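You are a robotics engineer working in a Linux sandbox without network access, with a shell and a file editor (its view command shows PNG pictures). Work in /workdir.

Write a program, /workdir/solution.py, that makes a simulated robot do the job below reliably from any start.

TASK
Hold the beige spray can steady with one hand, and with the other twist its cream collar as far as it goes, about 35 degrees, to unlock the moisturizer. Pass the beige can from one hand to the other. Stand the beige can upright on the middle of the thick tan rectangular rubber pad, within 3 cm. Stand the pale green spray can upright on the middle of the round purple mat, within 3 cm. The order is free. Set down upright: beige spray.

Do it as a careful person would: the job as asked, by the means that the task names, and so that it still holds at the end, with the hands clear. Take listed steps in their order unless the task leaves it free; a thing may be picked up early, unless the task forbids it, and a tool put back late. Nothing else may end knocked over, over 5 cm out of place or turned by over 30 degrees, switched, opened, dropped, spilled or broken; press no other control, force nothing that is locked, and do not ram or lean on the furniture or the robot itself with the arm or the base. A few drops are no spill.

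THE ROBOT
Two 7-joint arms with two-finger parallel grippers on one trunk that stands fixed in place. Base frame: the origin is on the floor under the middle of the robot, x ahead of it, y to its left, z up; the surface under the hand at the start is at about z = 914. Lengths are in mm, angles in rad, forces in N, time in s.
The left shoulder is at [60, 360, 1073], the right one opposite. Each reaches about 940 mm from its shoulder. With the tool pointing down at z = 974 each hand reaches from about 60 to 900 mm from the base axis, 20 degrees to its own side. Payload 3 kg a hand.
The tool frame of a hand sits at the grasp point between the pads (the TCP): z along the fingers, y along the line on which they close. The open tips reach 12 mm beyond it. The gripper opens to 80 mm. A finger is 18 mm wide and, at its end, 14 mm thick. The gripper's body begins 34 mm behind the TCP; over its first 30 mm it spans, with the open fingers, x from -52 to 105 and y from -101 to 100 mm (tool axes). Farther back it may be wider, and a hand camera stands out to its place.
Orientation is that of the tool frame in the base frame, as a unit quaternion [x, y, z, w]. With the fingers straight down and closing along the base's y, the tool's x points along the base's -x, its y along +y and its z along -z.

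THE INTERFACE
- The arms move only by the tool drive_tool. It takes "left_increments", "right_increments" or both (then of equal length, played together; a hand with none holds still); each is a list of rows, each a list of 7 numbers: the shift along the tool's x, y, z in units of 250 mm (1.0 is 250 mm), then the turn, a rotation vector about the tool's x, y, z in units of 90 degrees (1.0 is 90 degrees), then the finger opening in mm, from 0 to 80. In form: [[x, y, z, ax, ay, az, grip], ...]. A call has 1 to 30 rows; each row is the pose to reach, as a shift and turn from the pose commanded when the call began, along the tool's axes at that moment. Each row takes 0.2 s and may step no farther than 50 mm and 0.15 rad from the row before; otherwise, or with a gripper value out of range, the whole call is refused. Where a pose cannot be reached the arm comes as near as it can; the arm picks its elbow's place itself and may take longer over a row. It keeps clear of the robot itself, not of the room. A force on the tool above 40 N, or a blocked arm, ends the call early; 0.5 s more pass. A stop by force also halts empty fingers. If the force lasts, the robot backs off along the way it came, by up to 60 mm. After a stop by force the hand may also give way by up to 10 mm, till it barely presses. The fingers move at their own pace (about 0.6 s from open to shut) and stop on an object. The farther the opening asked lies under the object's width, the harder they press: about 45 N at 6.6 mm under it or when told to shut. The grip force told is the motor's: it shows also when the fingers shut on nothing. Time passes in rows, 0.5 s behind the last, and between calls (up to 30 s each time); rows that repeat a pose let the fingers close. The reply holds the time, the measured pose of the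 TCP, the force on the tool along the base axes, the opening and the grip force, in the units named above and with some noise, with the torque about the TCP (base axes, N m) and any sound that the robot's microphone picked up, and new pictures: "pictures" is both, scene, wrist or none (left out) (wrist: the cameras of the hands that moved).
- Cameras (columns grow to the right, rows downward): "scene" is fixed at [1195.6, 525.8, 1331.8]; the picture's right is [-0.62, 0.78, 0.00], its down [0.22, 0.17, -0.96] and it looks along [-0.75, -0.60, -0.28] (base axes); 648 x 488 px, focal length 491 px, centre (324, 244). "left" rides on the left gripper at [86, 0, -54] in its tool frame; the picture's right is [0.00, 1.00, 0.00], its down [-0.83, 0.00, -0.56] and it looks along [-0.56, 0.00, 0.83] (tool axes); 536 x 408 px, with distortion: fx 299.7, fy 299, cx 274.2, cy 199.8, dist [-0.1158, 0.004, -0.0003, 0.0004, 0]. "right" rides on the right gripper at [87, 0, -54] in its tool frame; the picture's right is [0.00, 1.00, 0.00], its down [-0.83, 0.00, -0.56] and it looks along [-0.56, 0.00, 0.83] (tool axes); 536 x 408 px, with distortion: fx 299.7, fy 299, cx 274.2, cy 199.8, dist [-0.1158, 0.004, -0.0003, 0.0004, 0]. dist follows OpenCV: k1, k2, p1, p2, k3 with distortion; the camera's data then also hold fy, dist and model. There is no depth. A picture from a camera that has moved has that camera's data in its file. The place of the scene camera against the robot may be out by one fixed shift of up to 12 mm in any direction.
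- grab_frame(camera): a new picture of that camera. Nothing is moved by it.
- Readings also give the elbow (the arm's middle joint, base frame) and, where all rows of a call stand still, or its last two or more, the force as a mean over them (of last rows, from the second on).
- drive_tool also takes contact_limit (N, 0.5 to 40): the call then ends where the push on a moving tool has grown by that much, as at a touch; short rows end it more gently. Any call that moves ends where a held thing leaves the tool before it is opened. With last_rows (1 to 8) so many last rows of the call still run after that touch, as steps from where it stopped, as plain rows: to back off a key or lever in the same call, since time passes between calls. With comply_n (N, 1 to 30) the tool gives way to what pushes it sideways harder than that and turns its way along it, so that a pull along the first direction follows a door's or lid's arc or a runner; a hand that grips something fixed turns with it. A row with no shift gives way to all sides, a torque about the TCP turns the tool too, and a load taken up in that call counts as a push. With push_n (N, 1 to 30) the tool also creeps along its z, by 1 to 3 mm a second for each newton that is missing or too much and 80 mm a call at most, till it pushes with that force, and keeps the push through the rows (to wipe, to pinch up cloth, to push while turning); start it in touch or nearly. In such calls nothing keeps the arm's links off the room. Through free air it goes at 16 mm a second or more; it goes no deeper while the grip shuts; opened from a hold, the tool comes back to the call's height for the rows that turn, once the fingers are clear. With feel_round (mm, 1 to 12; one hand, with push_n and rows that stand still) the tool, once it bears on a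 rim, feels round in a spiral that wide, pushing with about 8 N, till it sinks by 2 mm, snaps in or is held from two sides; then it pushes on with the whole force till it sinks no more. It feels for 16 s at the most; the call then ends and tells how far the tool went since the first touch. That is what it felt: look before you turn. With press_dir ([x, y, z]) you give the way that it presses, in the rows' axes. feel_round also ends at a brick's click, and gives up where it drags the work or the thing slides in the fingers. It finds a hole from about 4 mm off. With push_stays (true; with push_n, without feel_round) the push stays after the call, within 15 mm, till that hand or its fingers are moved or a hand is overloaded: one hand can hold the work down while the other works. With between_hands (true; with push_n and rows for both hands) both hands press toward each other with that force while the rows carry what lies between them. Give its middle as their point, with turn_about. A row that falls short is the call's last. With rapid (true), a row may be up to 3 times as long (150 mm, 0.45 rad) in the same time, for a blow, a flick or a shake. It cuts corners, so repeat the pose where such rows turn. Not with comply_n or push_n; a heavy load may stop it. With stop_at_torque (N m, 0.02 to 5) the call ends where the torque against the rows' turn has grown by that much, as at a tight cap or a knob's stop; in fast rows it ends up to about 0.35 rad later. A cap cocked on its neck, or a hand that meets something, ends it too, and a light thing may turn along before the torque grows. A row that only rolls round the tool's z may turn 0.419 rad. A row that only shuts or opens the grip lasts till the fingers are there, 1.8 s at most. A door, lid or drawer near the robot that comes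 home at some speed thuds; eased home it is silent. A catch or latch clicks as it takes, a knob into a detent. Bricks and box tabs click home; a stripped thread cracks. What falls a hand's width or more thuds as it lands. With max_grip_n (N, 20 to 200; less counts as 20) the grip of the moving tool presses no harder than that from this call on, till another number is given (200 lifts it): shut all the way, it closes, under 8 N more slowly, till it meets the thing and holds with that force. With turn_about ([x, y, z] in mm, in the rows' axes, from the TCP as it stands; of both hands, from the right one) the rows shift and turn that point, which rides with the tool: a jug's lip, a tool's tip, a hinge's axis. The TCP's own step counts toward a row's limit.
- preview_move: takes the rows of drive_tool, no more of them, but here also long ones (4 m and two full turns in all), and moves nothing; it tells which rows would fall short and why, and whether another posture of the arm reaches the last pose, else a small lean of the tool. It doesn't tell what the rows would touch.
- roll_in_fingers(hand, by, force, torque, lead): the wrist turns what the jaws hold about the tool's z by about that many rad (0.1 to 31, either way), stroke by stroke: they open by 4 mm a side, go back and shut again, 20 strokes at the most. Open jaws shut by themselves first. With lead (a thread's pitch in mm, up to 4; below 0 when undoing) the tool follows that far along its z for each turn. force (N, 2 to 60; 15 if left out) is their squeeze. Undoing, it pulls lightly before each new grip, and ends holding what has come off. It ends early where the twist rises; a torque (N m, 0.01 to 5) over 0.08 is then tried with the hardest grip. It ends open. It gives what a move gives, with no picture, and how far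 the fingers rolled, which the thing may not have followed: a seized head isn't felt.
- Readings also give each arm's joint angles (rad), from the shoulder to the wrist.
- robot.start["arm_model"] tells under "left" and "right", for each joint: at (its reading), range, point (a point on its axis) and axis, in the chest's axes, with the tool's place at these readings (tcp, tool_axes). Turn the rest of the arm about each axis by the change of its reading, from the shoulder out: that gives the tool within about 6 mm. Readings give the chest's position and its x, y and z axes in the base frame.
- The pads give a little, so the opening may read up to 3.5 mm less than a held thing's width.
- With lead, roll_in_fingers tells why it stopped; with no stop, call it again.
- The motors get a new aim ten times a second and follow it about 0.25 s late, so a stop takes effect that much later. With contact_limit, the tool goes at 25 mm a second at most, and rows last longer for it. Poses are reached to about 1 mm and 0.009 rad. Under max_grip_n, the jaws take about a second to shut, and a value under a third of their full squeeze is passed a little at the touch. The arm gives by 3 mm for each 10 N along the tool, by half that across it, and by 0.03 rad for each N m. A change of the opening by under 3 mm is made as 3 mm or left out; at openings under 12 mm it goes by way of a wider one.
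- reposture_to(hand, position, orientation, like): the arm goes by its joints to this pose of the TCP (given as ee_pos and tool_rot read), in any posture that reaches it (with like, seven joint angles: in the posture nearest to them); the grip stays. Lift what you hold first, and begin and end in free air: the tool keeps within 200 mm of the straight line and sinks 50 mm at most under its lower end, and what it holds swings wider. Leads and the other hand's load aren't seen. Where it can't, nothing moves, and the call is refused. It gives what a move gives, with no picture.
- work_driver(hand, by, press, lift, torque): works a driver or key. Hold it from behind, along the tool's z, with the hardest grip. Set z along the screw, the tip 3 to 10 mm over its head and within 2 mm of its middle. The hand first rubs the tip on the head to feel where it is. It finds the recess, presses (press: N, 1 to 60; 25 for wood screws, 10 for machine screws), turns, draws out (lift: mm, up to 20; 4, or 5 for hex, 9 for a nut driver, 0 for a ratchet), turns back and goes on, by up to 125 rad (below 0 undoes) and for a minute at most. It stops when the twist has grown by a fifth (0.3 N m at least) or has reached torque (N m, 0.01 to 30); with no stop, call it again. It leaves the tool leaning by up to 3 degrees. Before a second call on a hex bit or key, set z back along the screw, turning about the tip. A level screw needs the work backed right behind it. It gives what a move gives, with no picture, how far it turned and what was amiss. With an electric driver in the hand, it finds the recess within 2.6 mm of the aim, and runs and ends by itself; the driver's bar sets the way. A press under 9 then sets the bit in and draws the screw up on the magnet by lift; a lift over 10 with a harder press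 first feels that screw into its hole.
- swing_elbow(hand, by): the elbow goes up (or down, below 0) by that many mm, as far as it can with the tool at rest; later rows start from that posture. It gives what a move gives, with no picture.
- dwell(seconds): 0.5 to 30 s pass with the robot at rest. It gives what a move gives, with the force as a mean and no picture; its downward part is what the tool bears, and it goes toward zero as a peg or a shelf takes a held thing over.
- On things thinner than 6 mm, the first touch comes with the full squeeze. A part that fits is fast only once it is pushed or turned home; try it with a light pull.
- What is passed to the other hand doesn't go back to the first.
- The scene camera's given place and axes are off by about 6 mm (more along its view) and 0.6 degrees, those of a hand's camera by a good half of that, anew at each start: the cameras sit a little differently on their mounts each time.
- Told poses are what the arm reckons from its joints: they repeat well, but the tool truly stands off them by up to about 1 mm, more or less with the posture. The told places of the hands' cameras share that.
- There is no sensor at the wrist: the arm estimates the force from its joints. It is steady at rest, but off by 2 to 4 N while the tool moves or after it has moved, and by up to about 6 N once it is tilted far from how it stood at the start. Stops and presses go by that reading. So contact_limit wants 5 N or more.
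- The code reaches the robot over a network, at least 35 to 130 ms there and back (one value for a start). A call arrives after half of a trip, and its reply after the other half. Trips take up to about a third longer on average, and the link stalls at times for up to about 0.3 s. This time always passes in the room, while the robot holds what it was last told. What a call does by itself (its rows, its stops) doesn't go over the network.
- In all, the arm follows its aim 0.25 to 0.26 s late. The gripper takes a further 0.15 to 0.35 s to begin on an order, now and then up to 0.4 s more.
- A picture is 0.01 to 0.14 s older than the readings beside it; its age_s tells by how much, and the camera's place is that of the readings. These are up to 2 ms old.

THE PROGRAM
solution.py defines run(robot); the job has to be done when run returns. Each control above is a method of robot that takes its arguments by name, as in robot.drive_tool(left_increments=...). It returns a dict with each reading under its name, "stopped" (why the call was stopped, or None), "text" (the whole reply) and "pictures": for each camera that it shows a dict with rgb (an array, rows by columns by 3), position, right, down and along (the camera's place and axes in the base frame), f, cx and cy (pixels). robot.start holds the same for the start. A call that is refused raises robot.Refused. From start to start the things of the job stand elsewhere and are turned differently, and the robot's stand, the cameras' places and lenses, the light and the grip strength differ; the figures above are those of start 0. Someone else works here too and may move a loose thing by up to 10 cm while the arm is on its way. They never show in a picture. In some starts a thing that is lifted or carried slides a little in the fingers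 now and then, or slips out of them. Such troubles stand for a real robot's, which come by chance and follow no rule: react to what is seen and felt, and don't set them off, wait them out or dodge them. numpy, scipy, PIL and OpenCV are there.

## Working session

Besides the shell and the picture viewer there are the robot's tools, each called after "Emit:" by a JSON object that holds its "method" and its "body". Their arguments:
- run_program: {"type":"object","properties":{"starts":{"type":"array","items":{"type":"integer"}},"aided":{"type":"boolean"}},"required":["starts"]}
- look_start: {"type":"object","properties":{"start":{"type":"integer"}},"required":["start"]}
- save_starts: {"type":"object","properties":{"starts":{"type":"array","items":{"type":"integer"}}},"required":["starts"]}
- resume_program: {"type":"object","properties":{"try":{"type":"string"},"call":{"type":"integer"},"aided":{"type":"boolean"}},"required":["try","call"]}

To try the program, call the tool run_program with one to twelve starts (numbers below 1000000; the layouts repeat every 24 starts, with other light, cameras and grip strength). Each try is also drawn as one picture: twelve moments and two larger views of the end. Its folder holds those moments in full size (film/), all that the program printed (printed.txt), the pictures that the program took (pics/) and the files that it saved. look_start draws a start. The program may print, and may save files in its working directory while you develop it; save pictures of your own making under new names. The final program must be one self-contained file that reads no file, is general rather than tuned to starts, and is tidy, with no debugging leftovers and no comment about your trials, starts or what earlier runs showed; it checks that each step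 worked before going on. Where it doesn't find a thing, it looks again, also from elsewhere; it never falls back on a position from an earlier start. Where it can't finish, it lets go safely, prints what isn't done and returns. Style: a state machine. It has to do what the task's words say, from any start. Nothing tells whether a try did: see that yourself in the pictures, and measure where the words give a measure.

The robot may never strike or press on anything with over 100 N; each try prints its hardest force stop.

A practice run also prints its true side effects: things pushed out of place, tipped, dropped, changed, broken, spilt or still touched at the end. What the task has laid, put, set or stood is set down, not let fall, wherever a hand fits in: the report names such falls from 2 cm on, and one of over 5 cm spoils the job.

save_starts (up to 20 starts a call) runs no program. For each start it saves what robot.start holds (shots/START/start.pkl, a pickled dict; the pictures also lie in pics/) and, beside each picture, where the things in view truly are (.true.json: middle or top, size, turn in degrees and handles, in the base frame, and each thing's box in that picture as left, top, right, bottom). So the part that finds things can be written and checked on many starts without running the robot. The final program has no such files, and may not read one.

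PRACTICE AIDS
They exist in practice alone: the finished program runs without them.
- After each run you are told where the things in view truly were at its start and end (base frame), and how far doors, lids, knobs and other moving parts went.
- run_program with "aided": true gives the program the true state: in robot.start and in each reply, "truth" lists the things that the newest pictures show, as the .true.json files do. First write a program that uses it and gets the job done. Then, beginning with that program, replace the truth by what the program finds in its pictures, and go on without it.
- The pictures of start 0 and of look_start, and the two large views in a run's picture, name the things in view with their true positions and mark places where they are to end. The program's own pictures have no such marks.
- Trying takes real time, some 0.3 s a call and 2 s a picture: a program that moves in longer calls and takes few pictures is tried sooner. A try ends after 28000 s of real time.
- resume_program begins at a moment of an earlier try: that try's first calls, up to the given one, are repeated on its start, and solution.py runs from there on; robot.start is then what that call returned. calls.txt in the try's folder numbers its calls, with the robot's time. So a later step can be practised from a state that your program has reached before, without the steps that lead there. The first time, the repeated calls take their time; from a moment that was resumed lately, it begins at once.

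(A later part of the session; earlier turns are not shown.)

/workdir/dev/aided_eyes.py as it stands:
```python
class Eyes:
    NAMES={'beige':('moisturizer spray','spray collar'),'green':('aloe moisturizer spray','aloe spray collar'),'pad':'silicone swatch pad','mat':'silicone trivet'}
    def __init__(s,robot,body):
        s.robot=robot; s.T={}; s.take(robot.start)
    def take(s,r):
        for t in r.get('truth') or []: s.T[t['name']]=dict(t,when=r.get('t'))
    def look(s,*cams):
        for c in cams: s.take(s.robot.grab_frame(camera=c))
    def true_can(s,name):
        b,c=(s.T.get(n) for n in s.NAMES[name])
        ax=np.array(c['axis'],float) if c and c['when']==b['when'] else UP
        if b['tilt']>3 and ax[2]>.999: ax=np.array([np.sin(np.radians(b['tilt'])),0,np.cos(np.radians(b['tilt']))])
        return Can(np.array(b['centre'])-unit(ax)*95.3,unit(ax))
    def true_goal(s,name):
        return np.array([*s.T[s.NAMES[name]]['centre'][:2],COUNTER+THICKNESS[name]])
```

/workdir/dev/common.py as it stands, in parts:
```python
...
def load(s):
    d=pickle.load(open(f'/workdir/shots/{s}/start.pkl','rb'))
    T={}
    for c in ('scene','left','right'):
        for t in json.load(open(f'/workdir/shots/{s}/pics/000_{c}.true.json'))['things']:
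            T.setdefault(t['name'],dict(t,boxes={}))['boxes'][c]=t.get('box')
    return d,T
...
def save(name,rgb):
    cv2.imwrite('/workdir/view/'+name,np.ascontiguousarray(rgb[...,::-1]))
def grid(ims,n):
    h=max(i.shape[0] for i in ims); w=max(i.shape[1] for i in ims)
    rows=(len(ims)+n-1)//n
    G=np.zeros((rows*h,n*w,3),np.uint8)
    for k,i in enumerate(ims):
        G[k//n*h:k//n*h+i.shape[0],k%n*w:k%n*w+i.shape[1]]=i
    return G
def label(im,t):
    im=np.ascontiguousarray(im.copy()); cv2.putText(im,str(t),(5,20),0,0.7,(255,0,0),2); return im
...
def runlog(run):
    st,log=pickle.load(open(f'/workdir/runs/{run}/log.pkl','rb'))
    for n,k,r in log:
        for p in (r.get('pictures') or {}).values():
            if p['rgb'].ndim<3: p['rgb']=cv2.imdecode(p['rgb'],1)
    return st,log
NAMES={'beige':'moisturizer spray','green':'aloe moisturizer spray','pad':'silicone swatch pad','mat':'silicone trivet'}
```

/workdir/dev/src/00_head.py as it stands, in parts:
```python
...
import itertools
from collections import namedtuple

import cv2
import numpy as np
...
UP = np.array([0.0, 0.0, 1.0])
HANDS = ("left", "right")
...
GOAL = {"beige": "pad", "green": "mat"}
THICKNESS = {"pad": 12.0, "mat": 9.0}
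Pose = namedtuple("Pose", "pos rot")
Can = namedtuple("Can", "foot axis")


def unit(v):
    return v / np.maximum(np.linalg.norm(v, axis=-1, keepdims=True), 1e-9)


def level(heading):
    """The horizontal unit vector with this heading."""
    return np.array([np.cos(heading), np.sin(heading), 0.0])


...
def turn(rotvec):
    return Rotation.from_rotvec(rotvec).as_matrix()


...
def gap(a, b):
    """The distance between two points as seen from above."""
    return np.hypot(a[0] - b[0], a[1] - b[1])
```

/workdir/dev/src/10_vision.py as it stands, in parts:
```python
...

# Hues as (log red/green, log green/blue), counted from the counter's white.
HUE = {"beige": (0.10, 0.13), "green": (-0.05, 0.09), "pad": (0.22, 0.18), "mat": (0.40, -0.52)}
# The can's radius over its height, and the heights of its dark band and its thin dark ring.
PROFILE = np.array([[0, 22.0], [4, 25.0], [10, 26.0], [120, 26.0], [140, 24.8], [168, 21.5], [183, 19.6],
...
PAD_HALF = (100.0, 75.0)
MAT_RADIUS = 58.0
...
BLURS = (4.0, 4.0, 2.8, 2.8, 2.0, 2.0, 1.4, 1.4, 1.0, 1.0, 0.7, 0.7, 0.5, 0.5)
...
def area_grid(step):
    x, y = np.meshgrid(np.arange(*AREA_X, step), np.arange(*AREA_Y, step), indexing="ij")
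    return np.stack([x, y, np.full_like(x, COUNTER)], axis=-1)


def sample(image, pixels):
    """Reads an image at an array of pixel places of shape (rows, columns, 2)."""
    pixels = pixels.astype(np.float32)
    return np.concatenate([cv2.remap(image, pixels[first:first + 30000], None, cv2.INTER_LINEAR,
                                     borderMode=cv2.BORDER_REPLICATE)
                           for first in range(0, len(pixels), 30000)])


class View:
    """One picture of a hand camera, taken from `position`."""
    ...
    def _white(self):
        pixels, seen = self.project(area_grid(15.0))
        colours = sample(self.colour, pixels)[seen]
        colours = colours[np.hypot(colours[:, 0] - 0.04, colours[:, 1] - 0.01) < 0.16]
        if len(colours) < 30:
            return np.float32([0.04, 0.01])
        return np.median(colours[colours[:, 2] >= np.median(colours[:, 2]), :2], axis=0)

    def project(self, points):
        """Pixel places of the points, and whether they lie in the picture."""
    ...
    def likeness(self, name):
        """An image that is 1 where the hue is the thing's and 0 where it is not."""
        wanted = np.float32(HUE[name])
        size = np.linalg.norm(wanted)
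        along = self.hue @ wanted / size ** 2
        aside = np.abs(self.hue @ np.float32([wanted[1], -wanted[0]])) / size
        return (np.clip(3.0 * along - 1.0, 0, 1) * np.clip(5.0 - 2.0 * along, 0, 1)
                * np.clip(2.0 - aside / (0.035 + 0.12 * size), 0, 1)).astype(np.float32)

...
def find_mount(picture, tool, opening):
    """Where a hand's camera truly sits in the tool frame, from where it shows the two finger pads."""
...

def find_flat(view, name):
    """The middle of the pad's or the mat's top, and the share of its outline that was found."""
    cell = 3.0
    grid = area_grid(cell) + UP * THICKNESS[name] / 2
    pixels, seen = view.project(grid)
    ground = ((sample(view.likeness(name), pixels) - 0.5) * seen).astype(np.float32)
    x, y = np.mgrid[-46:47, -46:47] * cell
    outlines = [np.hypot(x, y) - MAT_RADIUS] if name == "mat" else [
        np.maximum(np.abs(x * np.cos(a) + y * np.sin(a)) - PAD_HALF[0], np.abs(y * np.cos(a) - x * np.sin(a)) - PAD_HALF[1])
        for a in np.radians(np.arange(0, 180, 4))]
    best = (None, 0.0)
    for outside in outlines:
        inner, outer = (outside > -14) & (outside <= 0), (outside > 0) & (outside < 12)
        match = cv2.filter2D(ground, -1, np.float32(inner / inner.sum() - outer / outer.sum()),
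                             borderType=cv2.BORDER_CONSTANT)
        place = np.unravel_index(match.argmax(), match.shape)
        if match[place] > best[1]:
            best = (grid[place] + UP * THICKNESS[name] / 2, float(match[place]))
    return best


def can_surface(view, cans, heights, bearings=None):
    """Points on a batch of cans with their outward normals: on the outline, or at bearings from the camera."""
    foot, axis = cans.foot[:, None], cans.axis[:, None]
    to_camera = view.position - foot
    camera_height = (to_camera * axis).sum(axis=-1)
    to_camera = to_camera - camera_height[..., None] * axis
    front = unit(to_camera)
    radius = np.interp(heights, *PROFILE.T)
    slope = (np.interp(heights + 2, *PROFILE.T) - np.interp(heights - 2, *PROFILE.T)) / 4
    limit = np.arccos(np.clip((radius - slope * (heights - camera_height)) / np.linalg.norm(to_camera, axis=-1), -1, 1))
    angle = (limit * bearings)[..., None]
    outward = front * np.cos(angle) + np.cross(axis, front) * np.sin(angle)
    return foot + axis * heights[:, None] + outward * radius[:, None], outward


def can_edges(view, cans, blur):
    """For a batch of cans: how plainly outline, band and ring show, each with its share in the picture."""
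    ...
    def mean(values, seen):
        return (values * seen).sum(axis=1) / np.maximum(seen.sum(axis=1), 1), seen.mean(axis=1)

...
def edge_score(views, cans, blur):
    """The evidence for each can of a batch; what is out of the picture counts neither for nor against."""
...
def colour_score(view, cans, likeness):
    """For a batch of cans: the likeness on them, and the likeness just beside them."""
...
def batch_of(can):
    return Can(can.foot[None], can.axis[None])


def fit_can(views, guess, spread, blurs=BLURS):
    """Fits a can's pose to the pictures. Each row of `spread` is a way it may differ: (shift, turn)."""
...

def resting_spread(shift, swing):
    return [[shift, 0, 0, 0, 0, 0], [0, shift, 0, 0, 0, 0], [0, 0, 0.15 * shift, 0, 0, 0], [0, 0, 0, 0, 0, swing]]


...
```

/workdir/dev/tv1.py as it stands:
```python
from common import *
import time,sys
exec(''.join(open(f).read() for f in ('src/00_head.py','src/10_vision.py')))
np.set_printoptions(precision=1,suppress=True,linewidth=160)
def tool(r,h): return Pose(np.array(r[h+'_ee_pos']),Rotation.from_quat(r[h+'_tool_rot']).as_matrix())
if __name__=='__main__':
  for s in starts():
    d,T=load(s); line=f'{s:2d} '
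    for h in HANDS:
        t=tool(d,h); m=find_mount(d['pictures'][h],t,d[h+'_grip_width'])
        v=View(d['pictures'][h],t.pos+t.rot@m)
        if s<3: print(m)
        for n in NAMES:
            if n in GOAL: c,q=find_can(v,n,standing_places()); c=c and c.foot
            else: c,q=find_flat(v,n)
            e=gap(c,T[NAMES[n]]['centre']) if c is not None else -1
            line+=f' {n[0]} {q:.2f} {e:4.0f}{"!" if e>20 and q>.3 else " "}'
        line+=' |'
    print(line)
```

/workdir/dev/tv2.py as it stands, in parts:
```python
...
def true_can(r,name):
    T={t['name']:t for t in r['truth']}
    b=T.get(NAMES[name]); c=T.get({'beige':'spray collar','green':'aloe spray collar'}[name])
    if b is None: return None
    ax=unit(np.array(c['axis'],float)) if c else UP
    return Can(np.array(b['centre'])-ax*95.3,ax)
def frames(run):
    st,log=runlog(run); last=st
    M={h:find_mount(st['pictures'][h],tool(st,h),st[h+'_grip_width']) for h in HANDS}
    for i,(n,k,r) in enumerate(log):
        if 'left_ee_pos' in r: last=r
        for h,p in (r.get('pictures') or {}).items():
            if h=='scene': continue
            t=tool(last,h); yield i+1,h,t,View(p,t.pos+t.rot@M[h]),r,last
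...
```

```bash
cd /workdir/dev; cat common.py tv2.py sheet.py mock.py; ls /workdir /workdir/runs
```

```text
import pickle, json, numpy as np, glob, os, cv2
def load(s):
    d=pickle.load(open(f'/workdir/shots/{s}/start.pkl','rb'))
    T={}
    for c in ('scene','left','right'):
        for t in json.load(open(f'/workdir/shots/{s}/pics/000_{c}.true.json'))['things']:
            T.setdefault(t['name'],dict(t,boxes={}))['boxes'][c]=t.get('box')
    return d,T
def starts():
    return sorted(int(x) for x in os.listdir('/workdir/shots'))
def save(name,rgb):
    cv2.imwrite('/workdir/view/'+name,np.ascontiguousarray(rgb[...,::-1]))
def grid(ims,n):
    h=max(i.shape[0] for i in ims); w=max(i.shape[1] for i in ims)
    rows=(len(ims)+n-1)//n
    G=np.zeros((rows*h,n*w,3),np.uint8)
    for k,i in enumerate(ims):
        G[k//n*h:k//n*h+i.shape[0],k%n*w:k%n*w+i.shape[1]]=i
    return G
def label(im,t):
    im=np.ascontiguousarray(im.copy()); cv2.putText(im,str(t),(5,20),0,0.7,(255,0,0),2); return im
def project(p,P):
    d=np.asarray(P,float)-p['position']
    z=d@p['along']; zz=np.maximum(z,1e-3); x=d@p['right']/zz; y=d@p['down']/zz
    r2=x*x+y*y
    if 'dist' in p:
        k1,k2,p1,p2,k3=p['dist']; g=1+k1*r2+k2*r2*r2+k3*r2**3
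        x,y=x*g+2*p1*x*y+p2*(r2+2*x*x),y*g+p1*(r2+2*y*y)+2*p2*x*y
    u=p['f']*x+p['cx']; v=p.get('fy',p['f'])*y+p['cy']
    bad=(z<5)|(r2>2.5)
    return np.where(bad,-999,u),np.where(bad,-999,v)
def runlog(run):
    st,log=pickle.load(open(f'/workdir/runs/{run}/log.pkl','rb'))
    for n,k,r in log:
        for p in (r.get('pictures') or {}).values():
            if p['rgb'].ndim<3: p['rgb']=cv2.imdecode(p['rgb'],1)
    return st,log
NAMES={'beige':'moisturizer spray','green':'aloe moisturizer spray','pad':'silicone swatch pad','mat':'silicone trivet'}
from tv1 import *
np.set_printoptions(precision=1,suppress=True,linewidth=200)
def true_can(r,name):
    T={t['name']:t for t in r['truth']}
    b=T.get(NAMES[name]); c=T.get({'beige':'spray collar','green':'aloe spray collar'}[name])
    if b is None: return None
    ax=unit(np.array(c['axis'],float)) if c else UP
    return Can(np.array(b['centre'])-ax*95.3,ax)
def frames(run):
    st,log=runlog(run); last=st
    M={h:find_mount(st['pictures'][h],tool(st,h),st[h+'_grip_width']) for h in HANDS}
    for i,(n,k,r) in enumerate(log):
        if 'left_ee_pos' in r: last=r
        for h,p in (r.get('pictures') or {}).items():
            if h=='scene': continue
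            t=tool(last,h); yield i+1,h,t,View(p,t.pos+t.rot@M[h]),r,last
def err(t,c,tc,h=100):
    return np.r_[t.rot.T@(c.foot+c.axis*h-tc.foot-tc.axis*h),np.degrees(t.rot.T@np.cross(tc.axis,c.axis))[1:]]
if __name__=='__main__':
  res={}
  for run in sys.argv[1:]:
    prev={}
    for i,h,t,v,r,last in frames(run):
        for name in GOAL:
            tc=true_can(r,name)
            if tc is None or tc.foot[2]<800: continue
            loc=t.rot.T@(tc.foot-t.pos); w=last[h+'_grip_width']
            if abs(t.rot[2,2])<.5 and abs(loc[1])<30 and loc[2]<170:
                if 44<w<56:
                    g=prev.get(h,Can(t.rot.T@(tc.foot-t.pos),t.rot.T@tc.axis))
                    c=fit_held([v],Can(t.pos+t.rot@g.foot,t.rot@g.axis),t); prev[h]=Can(t.rot.T@(c.foot-t.pos),t.rot.T@c.axis)
                    kind='held%d'%(round(-loc[0]/40)*40)
                elif tc.foot[2]<930:
                    prev.pop(h,None)
                    c,q=find_can(v,name,standing_places(height=tc.foot[2]) if loc[2]>30 else Can((tc.foot+[3,2,0])[None],UP[None])); kind='side%d'%(round(loc[2]/60)*60)
                    if c is None: print(run,i,kind,'none'); continue
                else: continue
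                e=err(t,c,tc); E=can_edges(v,batch_of(c),.7)[...,0]; q=rate_can(v,name,c,v.likeness(name))
                res.setdefault(kind,[]).append(np.r_[e,q*10,E[0,0]*10,E[1,0]*10])
                if np.abs(e).max()>3.5: print(run,i,kind,name,e,'q %.2f'%q,E.ravel()*10)
  for k in sorted(res):
    a=np.array(res[k]); print(k,len(a),'mean',np.median(a,0),'sd',a.std(0),'min',a.min(0)[5:])
from common import *
import sys
run=sys.argv[1]; names=sys.argv[2].split(','); n=int(sys.argv[3]) if len(sys.argv)>3 else 4
sc=float(sys.argv[4]) if len(sys.argv)>4 else 1
ims=[]
for k in names:
    for f in sorted(glob.glob(f'/workdir/runs/{run}/pics/{k}*.png')):
        im=cv2.imread(f)[...,::-1]
        if sc!=1: im=cv2.resize(im,None,fx=sc,fy=sc,interpolation=cv2.INTER_AREA)
        ims.append(label(im,os.path.basename(f)[:-4]))
save('sheet.png',grid(ims,n))
"""kinematic stand-in for planner tests"""
from common import *
import sys,io,contextlib,time
src=''.join(open(f).read() for f in ('src/00_head.py','aided_eyes.py','src/20_kin.py','src/30_motion.py','src/40_job.py'))
exec(src)
class Mock:
    class Refused(Exception): pass
    def __init__(s,n):
        s.start,T=load(n); s.arm={h:Arm(s.start,h) for h in HANDS}
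        s.q={h:np.array([s.start[h+'_joint angles']]) for h in HANDS}
        s.p={h:Pose(np.array(s.start[h+'_ee_pos']),Rotation.from_quat(s.start[h+'_tool_rot']).as_matrix()) for h in HANDS}
        s.w={h:80 for h in HANDS}; s.T=T; s.t=0
        s.can={k:Can(np.array(T[v]['centre'])-95.3*UP,UP) for k,v in (('beige','moisturizer spray'),('green','aloe moisturizer spray'))}
        s.held={}; s.start['truth']=s.reply()['truth']; s.minm=9
    def reply(s):
        r={'stopped':None,'text':'','t':round(s.t,1)}
        for h in HANDS:
            r.update({h+'_ee_pos':s.p[h].pos,h+'_tool_rot':Rotation.from_matrix(s.p[h].rot).as_quat(),h+'_joint angles':s.q[h][0],h+'_grip_width':s.w[h],h+'_ft_force':np.zeros(3),h+'_ft_torque':np.zeros(3)})
        r['truth']=[s.T['silicone trivet'],s.T['silicone swatch pad']]
        for k,(a,b) in ((k,Eyes.NAMES[k]) for k in s.can):
            r['truth']+=[dict(name=a,centre=s.can[k].foot+95.3*s.can[k].axis,tilt=0),dict(name=b,axis=s.can[k].axis)]
        return r
    def grab_frame(s,camera): return s.reply()
    def dwell(s,seconds): return s.reply()
    def drive_tool(s,left_increments=None,right_increments=None,**k):
        h,rows=('left',left_increments) if left_increments else ('right',right_increments)
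        p0=s.p[h]
        for r in rows:
            s.t+=.2
            p=Pose(p0.pos+p0.rot@np.array(r[:3])*250,p0.rot@turn(np.array(r[3:6])*np.pi/2))
            s.q[h],miss=s.arm[h].solve(s.q[h],p.pos,p.rot,4); s.minm=min(s.minm,s.arm[h].margin(s.q[h])[0])
            if miss[0]>3: print('MISS',miss)
            s.p[h]=p
            if h in s.held: s.can[s.held[h][0]]=in_base(p,s.held[h][1])
            if r[6]>0: s.held.pop(h,None); s.w[h]=r[6]
            elif h not in s.held:
                s.w[h]=0
                for n,c in s.can.items():
                    if distance_to_rod(p.pos,c,220)<10:
                        if p.pos[2]-c.foot[2]<180: s.held[h]=(n,in_tool(p,c)); s.w[h]=51
                        else: s.w[h]=33
        return s.reply()
if __name__=='__main__':
    for n in map(int,sys.argv[1:]) if len(sys.argv)>1 else range(24):
        m=Mock(n); b=io.StringIO(); t=time.time()
        with contextlib.redirect_stdout(b): run(m)
        L=b.getvalue().split('\n')
        print(n,'%.0fs'%(time.time()-t),m.t//1,'m%.2f'%m.minm,' '.join(('h%s:'%l.split('heading ')[1].split('.')[0] if 'heading' in l else 'c:')+l.split('ease ')[1] if 'ease' in l else l for l in L if 'ease' in l or 'TROUBLE' in l or 'MISS' in l)[:230])
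/workdir:
dev
pics
runs
shots
solution.py
start0
view

/workdir/runs:
003_start0
004_start0
004_start1
004_start2
004_start3
005_start10
005_start11
005_start12
005_start13
005_start14
005_start15
005_start4
005_start5
005_start6
005_start7
005_start8
005_start9
```

```bash
cd /workdir/dev; cat tv1.py; cat ../runs/005_start4/trace.txt | head -70; cat > tv3.py <<'E'
from tv2 import *
ims=[]
for run in sys.argv[1:]:
    for i,h,t,v,r,last in frames(run):
        for name in GOAL:
            tc=true_can(r,name)
            if tc is None or tc.foot[2]<800: continue
            loc=t.rot.T@(tc.foot-t.pos); w=last[h+'_grip_width']
            if abs(t.rot[2,2])<.5 and abs(loc[1])<30 and 100<loc[2]<170 and w>60 and tc.foot[2]<916:
                hs=np.repeat(np.linspace(25,160,7),3)
                P,_=can_surface(v,batch_of(tc),hs,np.resize([-.5,0,.5],len(hs)))
                px,seen=v.project(P)
                hue=sample(v.hue,px)[seen]; col=sample(v.colour,px)[seen]
                print(run,i,name,'white',v._white().round(2),'hue',np.median(hue,0).round(3),hue.std(0).round(3),'lum',np.exp(np.median(col[:,2])).round())
                ims.append(label(v.picture['rgb'],run[4:]+' '+str(i)))
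save('sheet.png',cv2.resize(grid(ims[:16],4),None,fx=.7,fy=.7,interpolation=cv2.INTER_AREA))
E
sed -i 's/^np.set_printoptions(precision=1/np.set_printoptions(precision=2/' tv2.py
python tv3.py 005_start{4..15}
```

```text
from common import *
import time,sys
exec(''.join(open(f).read() for f in ('src/00_head.py','src/10_vision.py')))
np.set_printoptions(precision=1,suppress=True,linewidth=160)
def tool(r,h): return Pose(np.array(r[h+'_ee_pos']),Rotation.from_quat(r[h+'_tool_rot']).as_matrix())
if __name__=='__main__':
  for s in starts():
    d,T=load(s); line=f'{s:2d} '
    for h in HANDS:
        t=tool(d,h); m=find_mount(d['pictures'][h],t,d[h+'_grip_width'])
        v=View(d['pictures'][h],t.pos+t.rot@m)
        if s<3: print(m)
        for n in NAMES:
            if n in GOAL: c,q=find_can(v,n,standing_places()); c=c and c.foot
            else: c,q=find_flat(v,n)
            e=gap(c,T[NAMES[n]]['centre']) if c is not None else -1
            line+=f' {n[0]} {q:.2f} {e:4.0f}{"!" if e>20 and q>.3 else " "}'
        line+=' |'
    print(line)
STATE survey None 0.0
STATE choose None 0.0
STATE approach green 0.0
go left [ 617.  321. 1023.] heading 268.0 ease 1.0
STATE close_in green 6.6
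STATE grasp green 10.3
  t 12.1 held 51.2 [-99.5   0.1   9.8] [ 1.   -0.   -0.07] F [-0.74  0.58  4.08]
STATE carry green 12.1
carry ease 1.0
  t 14.3 held 51.2 [-100.3    0.6    9.7] [ 1.   -0.   -0.07] F [-0.7 -0.6  2.1]
  t 17.2 held 51.2 [-99.6  -0.1   9.9] [ 1.   -0.   -0.07] F [-3.1 -0.2  2.5]
STATE set_down green 17.2
  t 18.9 held 51.2 [-100.3   -0.1    9.5] [ 1.   -0.   -0.07] F [-1.6  1.8  2.3]
   [call 15] 21.8 None stopped in row 11 (left hand): the force on the tool changed by as much as was asked; the commanded pose now lies on the row's line, as far along as the tool got
touch stopped in row 11 (left hand): the force on the tool changed by as much as was asked; the commanded pose now lies on the row's line, as far along as the tool got [ 0.4  0.2 -0. ] [-2.4  1.9  5.4]
STATE withdraw None 25.2
go left [ 380.  200. 1400.] heading 180.0 ease 1.0
STATE survey None 30.4
STATE choose None 30.4
STATE approach beige 30.4
go right [ 493. -309. 1035.] heading 129.0 ease 1.0
STATE close_in beige 35.1
STATE grasp beige 38.7
  t 40.6 held 51.2 [-110.9    0.2   10. ] [ 1.    0.   -0.07] F [ 4.45 -1.69 -0.23]
STATE carry beige 40.6
carry ease 1.0
  t 42.7 held 51.2 [-111.2    0.2   10. ] [ 1.    0.   -0.07] F [ 3.6 -1.7 -5. ]
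  t 46.0 held 51.2 [-111.4   -0.6    9.8] [ 1.    0.   -0.07] F [ 3.4 -1.7 -3.7]
STATE twist beige 46.0
go left [ 523.  -54. 1221.] heading 102.0 ease 0.87
  t 50.0 held 51.2 [-112.    -0.2    9.7] [ 1.   -0.   -0.07] F [ 3.  -1.7 -3.2]
collar width 32.6 [-0.85  0.77  0.03] [-0.05  0.07  0.06] [-0.06  0.32  0.04]
  turned 9.7 None [ 0.03 -0.15 -0.07] [-0.07  0.29  0.09] [-1.5  0.3  0.2] None
  turned 20.1 None [-0.15  0.01 -0.07] [-0.05  0.24  0.07] [-0.6  1.  -0.6] None
  turned 29.9 None [ 0.08  0.05 -0.02] [-0.05  0.26  0.06] [ 0.9 -0.8 -0.7] None
   [call 44] 62.3 click stopped in row 12 (left hand): the torque grew by the amount asked; the commanded pose is now the measured one
  turned 36.4 stopped in row 12 (left hand): the torque grew by the amount asked; the commanded pose is now the measured one [-0.08 -0.08  0.06] [-0.19  0.31  0.2 ] [ 0.   0.6 -0.8] click
  t 65.1 held 51.2 [-112.     0.6    9.8] [ 1.   -0.   -0.07] F [ 4.2 -1.7 -3.3]
STATE hand_over beige 65.1
  t 66.8 held 51.2 [-111.5    0.6   10.1] [ 1.   -0.   -0.07] F [ 3.6 -1.1 -2.2]
go left [ 545.   76. 1036.] heading 260.0 ease 0.77
  t 73.4 held 51.2 [-111.4    0.4   10.4] [ 1.   -0.   -0.07] F [ 3.2 -1.4 -3.6]
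both hold 51.3 [-1.66  0.47  4.29] [ 3.1  -2.07 -3.5 ]
  t 81.8 held 51.3 [-73.   -0.2   7.6] [ 1.    0.   -0.06] F [-1.4 -0.4  4.4]
STATE set_down beige 81.8
  t 83.5 held 51.3 [-72.8  -0.1   8.4] [ 1.   -0.   -0.06] F [-0.7  0.5  5.5]
   [call 61] 86.5 None stopped in row 12 (left hand): the force on the tool changed by as much as was asked; the commanded pose now lies on the row's line, as far along as the tool got
touch stopped in row 12 (left hand): the force on the tool changed by as much as was asked; the commanded pose now lies on the row's line, as far along as the tool got [-0.1 -0.1 -0.2] [-0.7  1.6  5.4]
STATE withdraw None 89.9
go left [ 380.  200. 1400.] heading 180.0 ease 1.0
go right [ 380. -250. 1400.] heading 180.0 ease 1.0
STATE survey None 100.3
STATE choose None 100.3
005_start4 2 green white [ 0.08 -0.01] hue [-0.12  0.06] [0.05 0.02] lum 105.0
005_start4 24 beige white [0.13 0.01] hue [0.12 0.13] [0.04 0.04] lum 120.0
005_start5 2 green white [0.04 0.02] hue [-0.14  0.04] [0.02 0.03] lum 102.0
005_start5 28 beige white [ 0.04 -0.01] hue [0.11 0.1 ] [0.04 0.03] lum 184.0
005_start6 2 green white [0.05 0.  ] hue [-0.11  0.07] [0.04 0.03] lum 115.0
005_start6 24 beige white [0.03 0.01] hue [0.13 0.13] [0.02 0.03] lum 159.0
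005_start7 2 green white [0.09 0.07] hue [-0.11  0.02] [0.03 0.04] lum 94.0
005_start7 24 beige white [0.09 0.07] hue [0.12 0.14] [0.04 0.04] lum 123.0
005_start8 2 green white [0.07 0.05] hue [-0.15  0.01] [0.05 0.02] lum 91.0
005_start8 24 beige white [0.1  0.04] hue [0.14 0.16] [0.04 0.03] lum 123.0
005_start9 2 green white [0.1  0.08] hue [-0.1   0.03] [0.04 0.03] lum 102.0
005_start10 2 green white [ 0.07 -0.05] hue [-0.1   0.08] [0.04 0.03] lum 106.0
005_start10 24 beige white [0.05 0.  ] hue [0.11 0.12] [0.04 0.03] lum 118.0
005_start11 2 green white [0.05 0.02] hue [-0.11  0.09] [0.05 0.03] lum 154.0
005_start11 24 beige white [0.01 0.  ] hue [0.15 0.11] [0.03 0.03] lum 158.0
005_start12 2 green white [0.09 0.05] hue [-0.07  0.08] [0.03 0.04] lum 111.0
005_start12 24 beige white [0.03 0.04] hue [0.11 0.12] [0.04 0.03] lum 167.0
005_start13 2 green white [ 0.02 -0.01] hue [-0.05  0.06] [0.05 0.04] lum 155.0
005_start13 24 beige white [ 0.03 -0.  ] hue [0.15 0.15] [0.04 0.04] lum 144.0
005_start14 2 green white [ 0.03 -0.01] hue [-0.11  0.06] [0.04 0.03] lum 121.0
005_start14 24 beige white [ 0.   -0.01] hue [0.12 0.11] [0.04 0.04] lum 162.0
005_start15 2 green white [ 0.03 -0.04] hue [-0.06  0.08] [0.02 0.03] lum 170.0
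005_start15 24 beige white [0.06 0.01] hue [0.12 0.09] [0.04 0.04] lum 163.0
```

View /workdir/view/sheet.png

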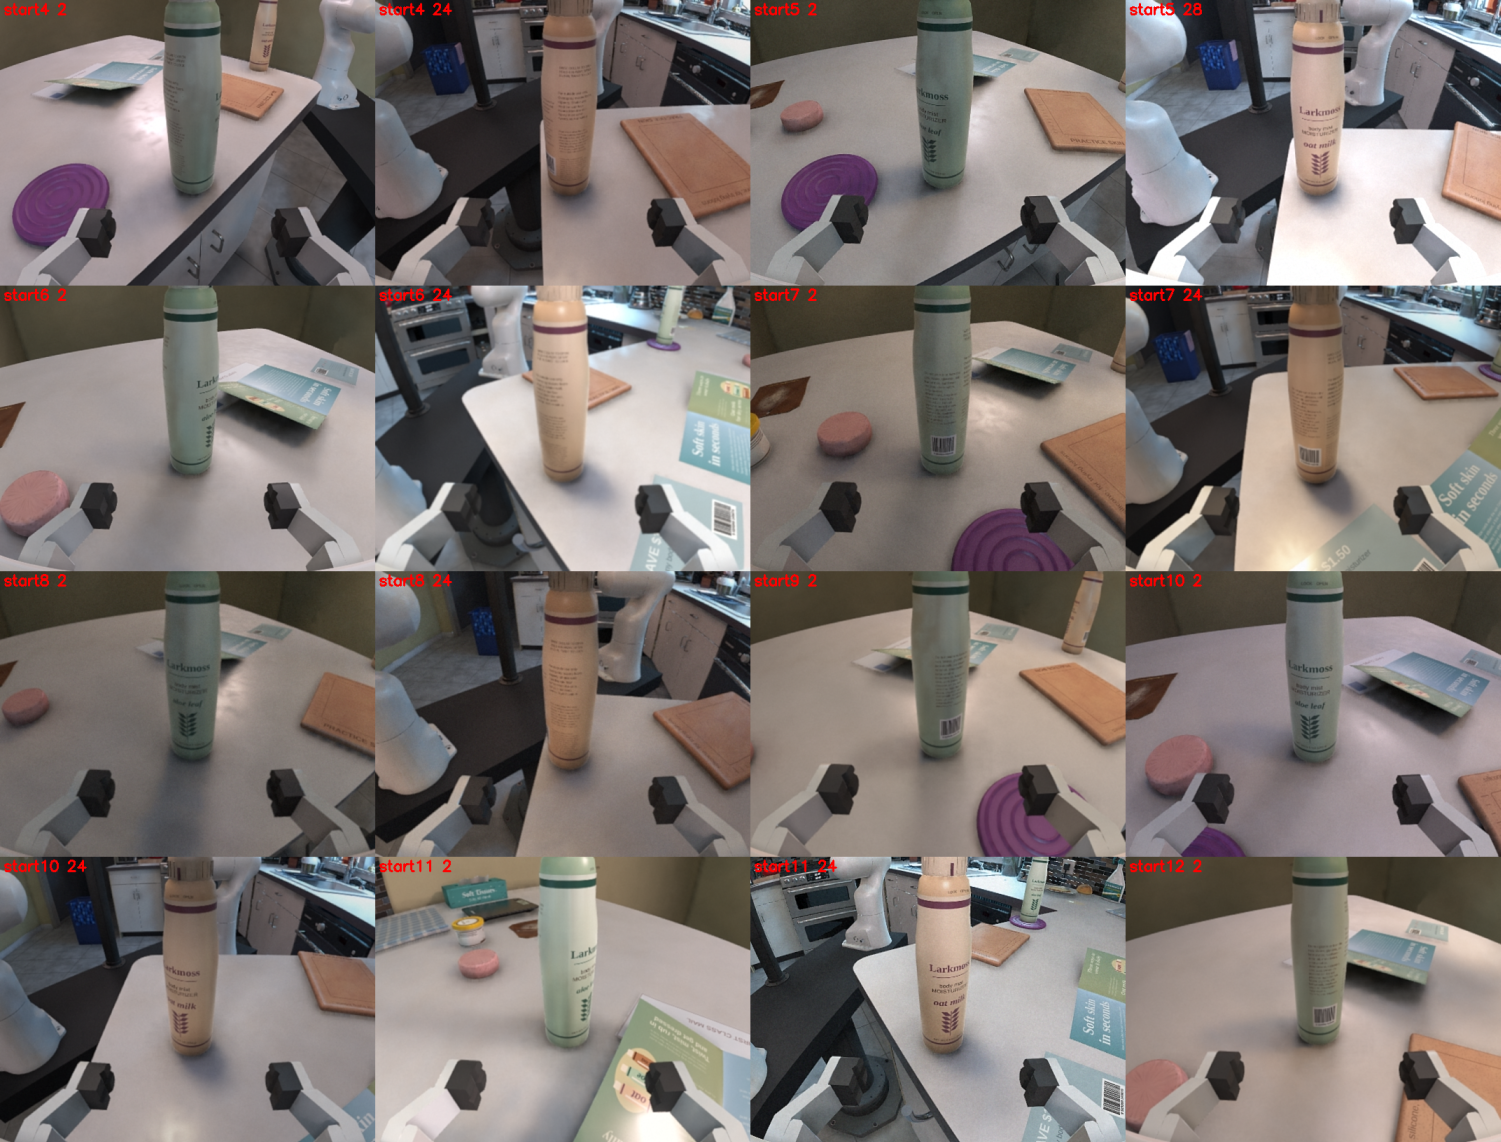

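```bash
cd /workdir/dev; cp -r src src_aided; python - <<'E'
import re
h=open('src/00_head.py').read()
h=h.replace('from collections import namedtuple\n','from collections import namedtuple\nfrom enum import Enum, auto\n')
h=h.replace('Can = namedtuple("Can", "foot axis")\n','Can = namedtuple("Can", "foot axis")\nFlat = namedtuple("Flat", "middle heading")\n')
open('src/00_head.py','w').write(h)
s=open('src/10_vision.py').read()
s=s.replace('''# Hues as (log red/green, log green/blue), counted from the counter's white.
HUE = {"beige": (0.10, 0.13), "green": (-0.05, 0.09), "pad": (0.22, 0.18), "mat": (0.40, -0.52)}
''','''# Hues as (log red/green, log green/blue), counted from the counter's white, and how far they may stray.
HUE = {"beige": (0.10, 0.13), "green": (-0.07, 0.06), "pad": (0.22, 0.18), "mat": (0.40, -0.52)}
HUE_LEEWAY = {"beige": 0.055, "green": 0.07, "pad": 0.07, "mat": 0.115}
''')
s=s.replace('np.clip(2.0 - aside / (0.035 + 0.12 * size), 0, 1)','np.clip(2.0 - aside / HUE_LEEWAY[name], 0, 1)')
a=s.index('def find_flat'); b=s.index('def can_surface')
s=s[:a]+'''def outside(name, flat, points):
    """How far points lie outside the outline of the pad or the mat; negative on it."""
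    along = (points - flat.middle) @ level(flat.heading)
    across = (points - flat.middle) @ level(flat.heading + np.pi / 2)
    if name == "mat":
        return np.hypot(along, across) - MAT_RADIUS
    return np.maximum(np.abs(along) - PAD_HALF[0], np.abs(across) - PAD_HALF[1])


def find_flat(view, name):
    """The best match for the pad or the mat, and the share of its outline that shows."""
    cell = 3.0
    grid = area_grid(cell)
    pixels, seen = view.project(grid + UP * THICKNESS[name] / 2)
    ground = ((sample(view.likeness(name), pixels) - 0.5) * seen).astype(np.float32)
    patch = grid[:93, :93]
    best = (None, 0.0)
    for heading in np.radians(np.arange(0, 180, 4) if name == "pad" else [0]):
        beyond = outside(name, Flat(patch[46, 46], heading), patch)
        inner, outer = (beyond > -14) & (beyond <= 0), (beyond > 0) & (beyond < 12)
        match = cv2.filter2D(ground, -1, np.float32(inner / inner.sum() - outer / outer.sum()),
                             borderType=cv2.BORDER_CONSTANT)
        place = np.unravel_index(match.argmax(), match.shape)
        if match[place] > best[1]:
            best = (Flat(grid[place] + UP * THICKNESS[name], heading), float(match[place]))
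    return best


'''+s[b:]
a=s.index('def resting_spread')
s=s[:a]+'''def fit_standing(view, foot, shift, blurs=BLURS):
    return fit_can([view], Can(foot, UP), np.eye(3, 6) * [[shift], [shift], [1.0]], blurs)


def upright(feet):
    return Can(feet, np.tile(UP, (len(feet), 1)))


def find_can(view, name, feet):
    """The best match for a can that stands at one of these places, with a rating from 0 to 1."""
    likeness = view.likeness(name)
    on, beside = colour_score(view, upright(feet), likeness)
    rough = on - 0.6 * beside
    best = (None, 0.0)
    for _ in range(5):
        foot = feet[rough.argmax()]
        if rough.max() < 0.2:
            break
        rough[np.linalg.norm(feet - foot, axis=1) < 25] = 0.0
        can = fit_standing(view, foot, 10.0)
        (outline, outline_share), (band, band_share), _ = can_edges(view, batch_of(can), 1.0)[..., 0]
        on, beside = colour_score(view, batch_of(can), likeness)
        rating = np.cbrt(outline * outline_share * max(band, 0.0) * band_share * max(on[0] - 0.5 * beside[0], 0.0))
        if rating > best[1]:
            best = (can, float(rating))
    return best


def shows_plainly(view, can):
    (outline, _), (band, _), _ = can_edges(view, batch_of(can), 0.7)[..., 0]
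    return outline > 0.3 and band > 0.4


def track_can(view, foot):
    """The can that stands near `foot`, seen from close by; None if there is none."""
    steps = np.arange(-27.0, 27.1, 3.0)
    feet = foot + np.array(list(itertools.product(steps, steps, [0.0])))
    can = fit_standing(view, feet[edge_score([view], upright(feet), 2.0).argmax()], 3.0, BLURS[4:])
    return can if shows_plainly(view, can) else None


def fit_held(views, guess, tool):
    """The pose of a can that was last seen as `guess` and may since have slid or swung in the fingers."""
    _, closing, ahead = tool.rot.T
    swings = np.arange(-0.18, 0.19, 0.06)
    changes = np.array(list(itertools.product(np.arange(-10.0, 66.0, 2.0), (-4.0, 0.0, 4.0), swings, swings)))
    swing = turn(changes[:, 2:3] * closing + changes[:, 3:] * ahead)
    feet = guess.foot - changes[:, :1] * guess.axis - tool.pos
    cans = Can(tool.pos + np.einsum("nij,nj->ni", swing, feet) + changes[:, 1:2] * ahead, swing @ guess.axis)
    starts = [guess] + [Can(cans.foot[i], cans.axis[i]) for i in np.argsort(-edge_score(views, cans, 1.4))[:2]]
    still = np.zeros(3)
    spread = [[*3.0 * guess.axis, *still], [*3.0 * ahead, *still], [*1.5 * closing, *still],
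              [*still, *0.05 * closing], [*still, *0.04 * ahead]]
    fits = [fit_can(views, start, spread, BLURS[4:]) for start in starts]
    return max(fits, key=lambda can: edge_score(views, batch_of(can), 0.7)[0])
'''
open('src/10_vision.py','w').write(s)
E
cat > tv1.py <<'E'
from common import *
import time,sys
exec(''.join(open(f).read() for f in ('src/00_head.py','src/10_vision.py')))
np.set_printoptions(precision=1,suppress=True,linewidth=160)
def tool(r,h): return Pose(np.array(r[h+'_ee_pos']),Rotation.from_quat(r[h+'_tool_rot']).as_matrix())
FEET=area_grid(7.).reshape(-1,3)
if __name__=='__main__':
  R={n:([],[]) for n in NAMES}
  for s in starts():
    d,T=load(s)
    for h in HANDS:
        t=tool(d,h); m=find_mount(d['pictures'][h],t,d[h+'_grip_width'])
        v=View(d['pictures'][h],t.pos+t.rot@m)
        for n in NAMES:
            c,q=find_can(v,n,FEET) if n in GOAL else find_flat(v,n)
            if c is None: continue
            e=gap(c[0],T[NAMES[n]]['centre'])
            R[n][int(e>20)].append((round(q,2),round(e),s,h[0]))
  for n in R:
    g,b=R[n]; print(n,'true',len(g),'q pct',np.percentile([x[0] for x in g],[0,10,25,50,90])*100,'err',np.percentile([x[1] for x in g],[50,90,100]),'false top',sorted(b)[::-1][:5])
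E
cat > tv2.py <<'E'
from tv1 import *
np.set_printoptions(precision=1,suppress=True,linewidth=200)
def true_can(r,name):
    T={t['name']:t for t in r['truth']}
    b=T.get(NAMES[name]); c=T.get({'beige':'spray collar','green':'aloe spray collar'}[name])
    if b is None: return None
    ax=unit(np.array(c['axis'],float)) if c else UP
    return Can(np.array(b['centre'])-ax*95.3,ax)
def frames(run):
    st,log=runlog(run); last=st
    M={h:find_mount(st['pictures'][h],tool(st,h),st[h+'_grip_width']) for h in HANDS}
    for i,(n,k,r) in enumerate(log):
        if 'left_ee_pos' in r: last=r
        for h,p in (r.get('pictures') or {}).items():
            if h=='scene': continue
            t=tool(last,h); yield i+1,h,t,View(p,t.pos+t.rot@M[h]),r,last
def err(t,c,tc,h=100):
    return np.r_[t.rot.T@(c.foot+c.axis*h-tc.foot-tc.axis*h),np.degrees(t.rot.T@np.cross(tc.axis,c.axis))[1:]]
if __name__=='__main__':
  res={}; rng=np.random.default_rng(1); tt=[]
  for run in sys.argv[1:]:
    prev={}
    for i,h,t,v,r,last in frames(run):
        for name in GOAL:
            tc=true_can(r,name)
            if tc is None or tc.foot[2]<800: continue
            loc=t.rot.T@(tc.foot-t.pos); w=last[h+'_grip_width']
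            if abs(t.rot[2,2])<.5 and abs(loc[1])<30 and loc[2]<170:
                if 44<w<56:
                    g=prev.get(h,Can(t.rot.T@(tc.foot-t.pos),t.rot.T@tc.axis)); t0=time.time()
                    c=fit_held([v],Can(t.pos+t.rot@g.foot,t.rot@g.axis),t); prev[h]=Can(t.rot.T@(c.foot-t.pos),t.rot.T@c.axis); tt.append(time.time()-t0)
                    kind='held%d'%(round(-loc[0]/40)*40)
                elif tc.foot[2]<930:
                    prev.pop(h,None); kind='side%d'%(round(loc[2]/60)*60)
                    c=track_can(v,tc.foot+np.r_[rng.uniform(-1,1,2)*(4+loc[2]/10),0])
                    for k in range(3):
                        f=track_can(v,tc.foot+level(rng.uniform(0,7))*rng.uniform(45,100))
                        if f is not None and gap(f.foot,tc.foot)>8: print(run,i,kind,'FALSE',(t.rot.T@(f.foot-tc.foot)),can_edges(v,batch_of(f),.7)[...,0].ravel()*10)
                    if c is None: print(run,i,kind,'none'); continue
                else: continue
                e=err(t,c,tc); E=can_edges(v,batch_of(c),.7)[...,0]
                res.setdefault(kind,[]).append(np.r_[e,E[0,0]*10,E[1,0]*10])
                if np.abs(e).max()>3.5: print(run,i,kind,name,e,E.ravel()*10)
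  print('fit time',np.mean(tt))
  for k in sorted(res):
    a=np.array(res[k]); print(k,len(a),'mean',np.median(a,0),'sd',a.std(0),'min',a.min(0)[5:])
E
(python tv1.py > /tmp/o1.txt 2>&1 &) ; python tv2.py 005_start{4..15}; sleep 20; cat /tmp/o1.txt
```

```text
005_start4 4 side60 FALSE [ -4.6  49.3 -77.5] [4.2 3.5 4.4 4.4 0.  0. ]
005_start4 4 side60 FALSE [ -6.6  50.  -75.9] [4.  3.7 5.2 5.  0.  0. ]
005_start4 6 side0 FALSE [ -3.7  -4.4 -47.9] [ 3.6  0.8  8.4 10.   0.   0. ]
005_start4 28 side0 FALSE [ -4.9 -35.7 -64.3] [8.1 0.2 8.7 0.6 0.  0. ]
005_start4 58 held80 beige [ 3.7 -0.1  0.4 -0.9 -0.4] [6.5 5.8 0.  0.  0.  0. ]
005_start4 64 side120 none
005_start5 12 held120 green [ 2.8  0.8  7.1  5.7 -1. ] [ 5.5  7.3  6.6 10.   0.   0. ]
005_start5 38 held160 beige [ 3.5  1.4 -0.5  1.1 -0.2] [ 6.1  5.6  5.8 10.   0.   0. ]
005_start5 53 side120 none
005_start5 59 side120 none
005_start5 70 side120 FALSE [-0.3 -1.  36.8] [ 3.6  8.5  6.4 10.   0.5 10. ]
005_start6 58 held80 beige [-3.8 -0.3  1.2  0.8  0.3] [6.3 7.7 0.  0.  0.  0. ]
005_start6 64 side120 none
005_start7 6 side0 FALSE [ -0.3  -2.5 -55.2] [ 3.6  2.7  7.9 10.   0.   0. ]
005_start7 6 side0 FALSE [ -3.  -27.6 -45.6] [3.7 1.5 5.2 3.9 0.  0. ]
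005_start7 65 side120 none
005_start8 2 side120 green [2.1 0.  3.7 0.  0. ] [ 5.5  8.5  8.5 10.   4.  10. ]
005_start8 6 side0 FALSE [ -4.1 -29.7 -45.7] [3.1 1.5 4.4 3.9 0.  0. ]
005_start8 18 side120 green [2.5 0.1 3.6 0.  0. ] [ 5.2  8.5  8.5 10.   4.6 10. ]
005_start8 58 held80 beige [-5.6  0.4  0.8  1.2 -0.1] [6.2 6.9 0.  0.  0.  0. ]
005_start8 60 held80 beige [-4.6  0.4  0.4  0.9 -0.2] [6.2 6.9 0.  0.  0.  0. ]
005_start8 64 side120 none
005_start9 4 side60 FALSE [  -3.4   -3.2 -113.9] [ 5.   1.9  8.2 10.   0.   0. ]
005_start9 6 side0 FALSE [ -0.4  49.8 -15.7] [3.9 4.  4.7 3.9 0.  0. ]
005_start9 6 side0 FALSE [ -1.9  52.3 -10.7] [3.5 4.4 4.2 4.4 0.  0. ]
005_start9 10 held160 green [ 31.5  -1.5   3.7 -10.6  -1.1] [ 5.2  6.3  6.9 10.   0.   0. ]
005_start9 12 held120 green [30.4 -1.1  1.2 -8.7 -1. ] [ 5.5  6.7  6.4 10.   0.   0. ]
005_start9 14 held160 green [30.2 -1.   0.2 -9.9 -0.8] [ 5.7  6.3  6.6 10.   0.   0. ]
005_start9 16 held160 green [32.3  0.3  6.  -5.  -2.4] [ 4.5  8.1  6.5 10.   0.   0. ]
005_start9 18 held120 green [32.4  0.5  6.7 -4.3 -2.4] [ 4.5  8.1  6.4 10.   0.   0. ]
005_start9 21 held160 green [30.7 -0.7  1.1 -7.7 -0.1] [ 5.8  7.1  4.7 10.   0.   0. ]
005_start9 23 held160 green [30.7 -0.3  0.6 -8.1 -0.1] [ 5.9  7.1  4.8 10.   0.   0. ]
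005_start10 64 side120 none
005_start11 6 side0 FALSE [ -2.1   7.7 -55.7] [ 4.2  1.5  6.4 10.   0.   0. ]
005_start11 24 side120 beige [1.3 0.7 3.8 0.  0. ] [ 5.9  9.2  8.3 10.   4.2 10. ]
005_start11 26 side60 FALSE [ -6.8  11.8 -90.3] [4.  1.2 7.7 0.6 0.  0. ]
005_start11 65 side120 none
005_start12 6 side0 FALSE [ -1.5   5.3 -62.1] [ 3.   1.2  7.  10.   0.   0. ]
005_start12 24 side120 beige [ 0.5 -1.4  3.8  0.   0. ] [ 6.   9.   8.  10.   3.7 10. ]
005_start12 28 side0 FALSE [ -4.1  27.  -61.6] [4.6 0.4 6.6 0.6 0.  0. ]
005_start12 59 held80 beige [-15.5  -0.7   0.6   2.3   0.4] [ 6.7  6.5  3.5 10.   0.   0. ]
005_start12 61 held80 beige [-15.1  -0.4   0.6   2.3   0.3] [ 6.6  6.5  3.5 10.   0.   0. ]
005_start12 65 side120 none
005_start13 64 side120 none
005_start14 6 side0 FALSE [ -3.3  -3.1 -57.5] [ 3.9  2.3  9.  10.   0.   0. ]
005_start14 6 side0 FALSE [ -4.9 -10.4 -62.7] [4.9 0.8 9.  5.  0.  0. ]
005_start14 64 side120 none
005_start15 49 held120 beige [ 1.8 -1.5  3.6  2.8  1. ] [ 5.   6.   7.7 10.   0.   0. ]
005_start15 64 side120 none
fit time 0.418096528514739
held120 88 mean [ 1.   0.   0.2  0.4 -0.   6.4  7.6] sd [4.6 0.5 1.3 1.4 0.5 0.5 0.6] min [4.5 6.1]
held160 10 mean [16.9  0.4  0.1 -2.7 -0.2  5.9  5.6] sd [14.2  0.9  2.4  4.7  0.7  0.6  0.7] min [4.5 4.7]
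held80 57 mean [0.4 0.  0.3 0.2 0.1 6.4 8.4] sd [3.4 0.4 0.6 0.7 0.3 0.4 3.9] min [5.2 0. ]
side0 23 mean [1.1 0.1 0.1 0.  0.  5.5 8.2] sd [0.4 0.5 0.7 0.  0.  0.6 0.5] min [4.9 7.1]
side120 35 mean [1.2 0.1 2.7 0.  0.  6.  8.5] sd [0.5 0.7 0.7 0.  0.  0.5 0.2] min [4.8 8. ]
side60 23 mean [1.2 0.2 1.6 0.  0.  5.7 8.5] sd [0.4 0.7 0.6 0.  0.  0.5 0.2] min [4.9 7.9]
beige true 65 q pct [20.  30.8 40.  53.  68. ] err [ 3.  6. 12.] false top [(0.3, 227, 38, 'r'), (0.27, 267, 32, 'r'), (0.25, 341, 3, 'l'), (0.23, 295, 5, 'l'), (0.22, 352, 27, 'l')]
green true 68 q pct [41.  52.7 56.  61.  66. ] err [ 3.  6. 14.] false top [(0.34, 180, 11, 'r'), (0.32, 77, 13, 'r'), (0.21, 317, 15, 'r'), (0.21, 120, 35, 'r'), (0.2, 301, 20, 'r')]
pad true 79 q pct [34.  57.6 79.5 85.  89. ] err [3. 5. 6.] false top [(0.23, 58, 17, 'r')]
mat true 77 q pct [27.  42.2 66.  83.  87. ] err [ 4.  8. 16.] false top [(0.08, 931, 3, 'r'), (0.08, 695, 30, 'r'), (0.08, 53, 17, 'r')]
```

```bash
cd /workdir/dev; cat > tv4.py <<'E'
from tv2 import *
def draw(im,v,c,col):
    hs=np.repeat(np.linspace(5,220,44),2); P,_=can_surface(v,batch_of(c),hs,np.resize([-1.,1.],len(hs)))
    h2=np.repeat(BAND,15); Q,_=can_surface(v,batch_of(c),h2,np.tile(np.linspace(-.9,.9,15),2))
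    px,seen=v.project(np.concatenate([P,Q],1))
    for p in px[seen]: cv2.circle(im,tuple(int(x) for x in p.round()),1,col,-1)
if __name__=='__main__':
  ims=[]
  for a in sys.argv[1:]:
    run,ks=a.split(':'); ks=list(map(int,ks.split(','))); prev={}
    for i,h,t,v,r,last in frames(run):
        for name in GOAL:
            tc=true_can(r,name)
            if tc is None: continue
            loc=t.rot.T@(tc.foot-t.pos); w=last[h+'_grip_width']
            if abs(t.rot[2,2])<.5 and abs(loc[1])<30 and loc[2]<170 and 30<w<58:
                g=prev.get(h,Can(t.rot.T@(tc.foot-t.pos),t.rot.T@tc.axis))
                c=fit_held([v],Can(t.pos+t.rot@g.foot,t.rot@g.axis),t); prev[h]=Can(t.rot.T@(c.foot-t.pos),t.rot.T@c.axis)
                if i in ks:
                    im=v.picture['rgb'].copy(); draw(im,v,tc,(255,0,0)); draw(im,v,c,(0,0,255)); ims.append(label(im,f'{run} {i} w{w}'))
                    print(run,i,loc,t.rot.T@tc.axis*57.3,edge_score([v],batch_of(tc),.7)*10,edge_score([v],batch_of(c),.7)*10)
  save('sheet.png',grid(ims,3))
E
python tv4.py 005_start9:8,10,12 005_start12:59 005_start5:12,38
```

```text
005_start9 8 [-99.1   0.   10.1] [57.2  0.1 -3.9] [4.1] [4.6]
005_start9 10 [-140.8    2.9   12.5] [57.2 -1.2 -3.6] [3.1] [3.3]
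005_start9 12 [-139.7    1.6   21.6] [56.8 -0.6 -7.6] [3.1] [3.3]
005_start12 59 [-78.2   0.2   8.5] [57.1  0.2 -4.4] [1.5] [2.6]
005_start5 12 [-139.    14.9   12.8] [56.6 -6.4 -5.9] [3.1] [3.5]
005_start5 38 [-152.9  -23.9    1.2] [56.6  9.2  0.2] [2.1] [3.1]
```

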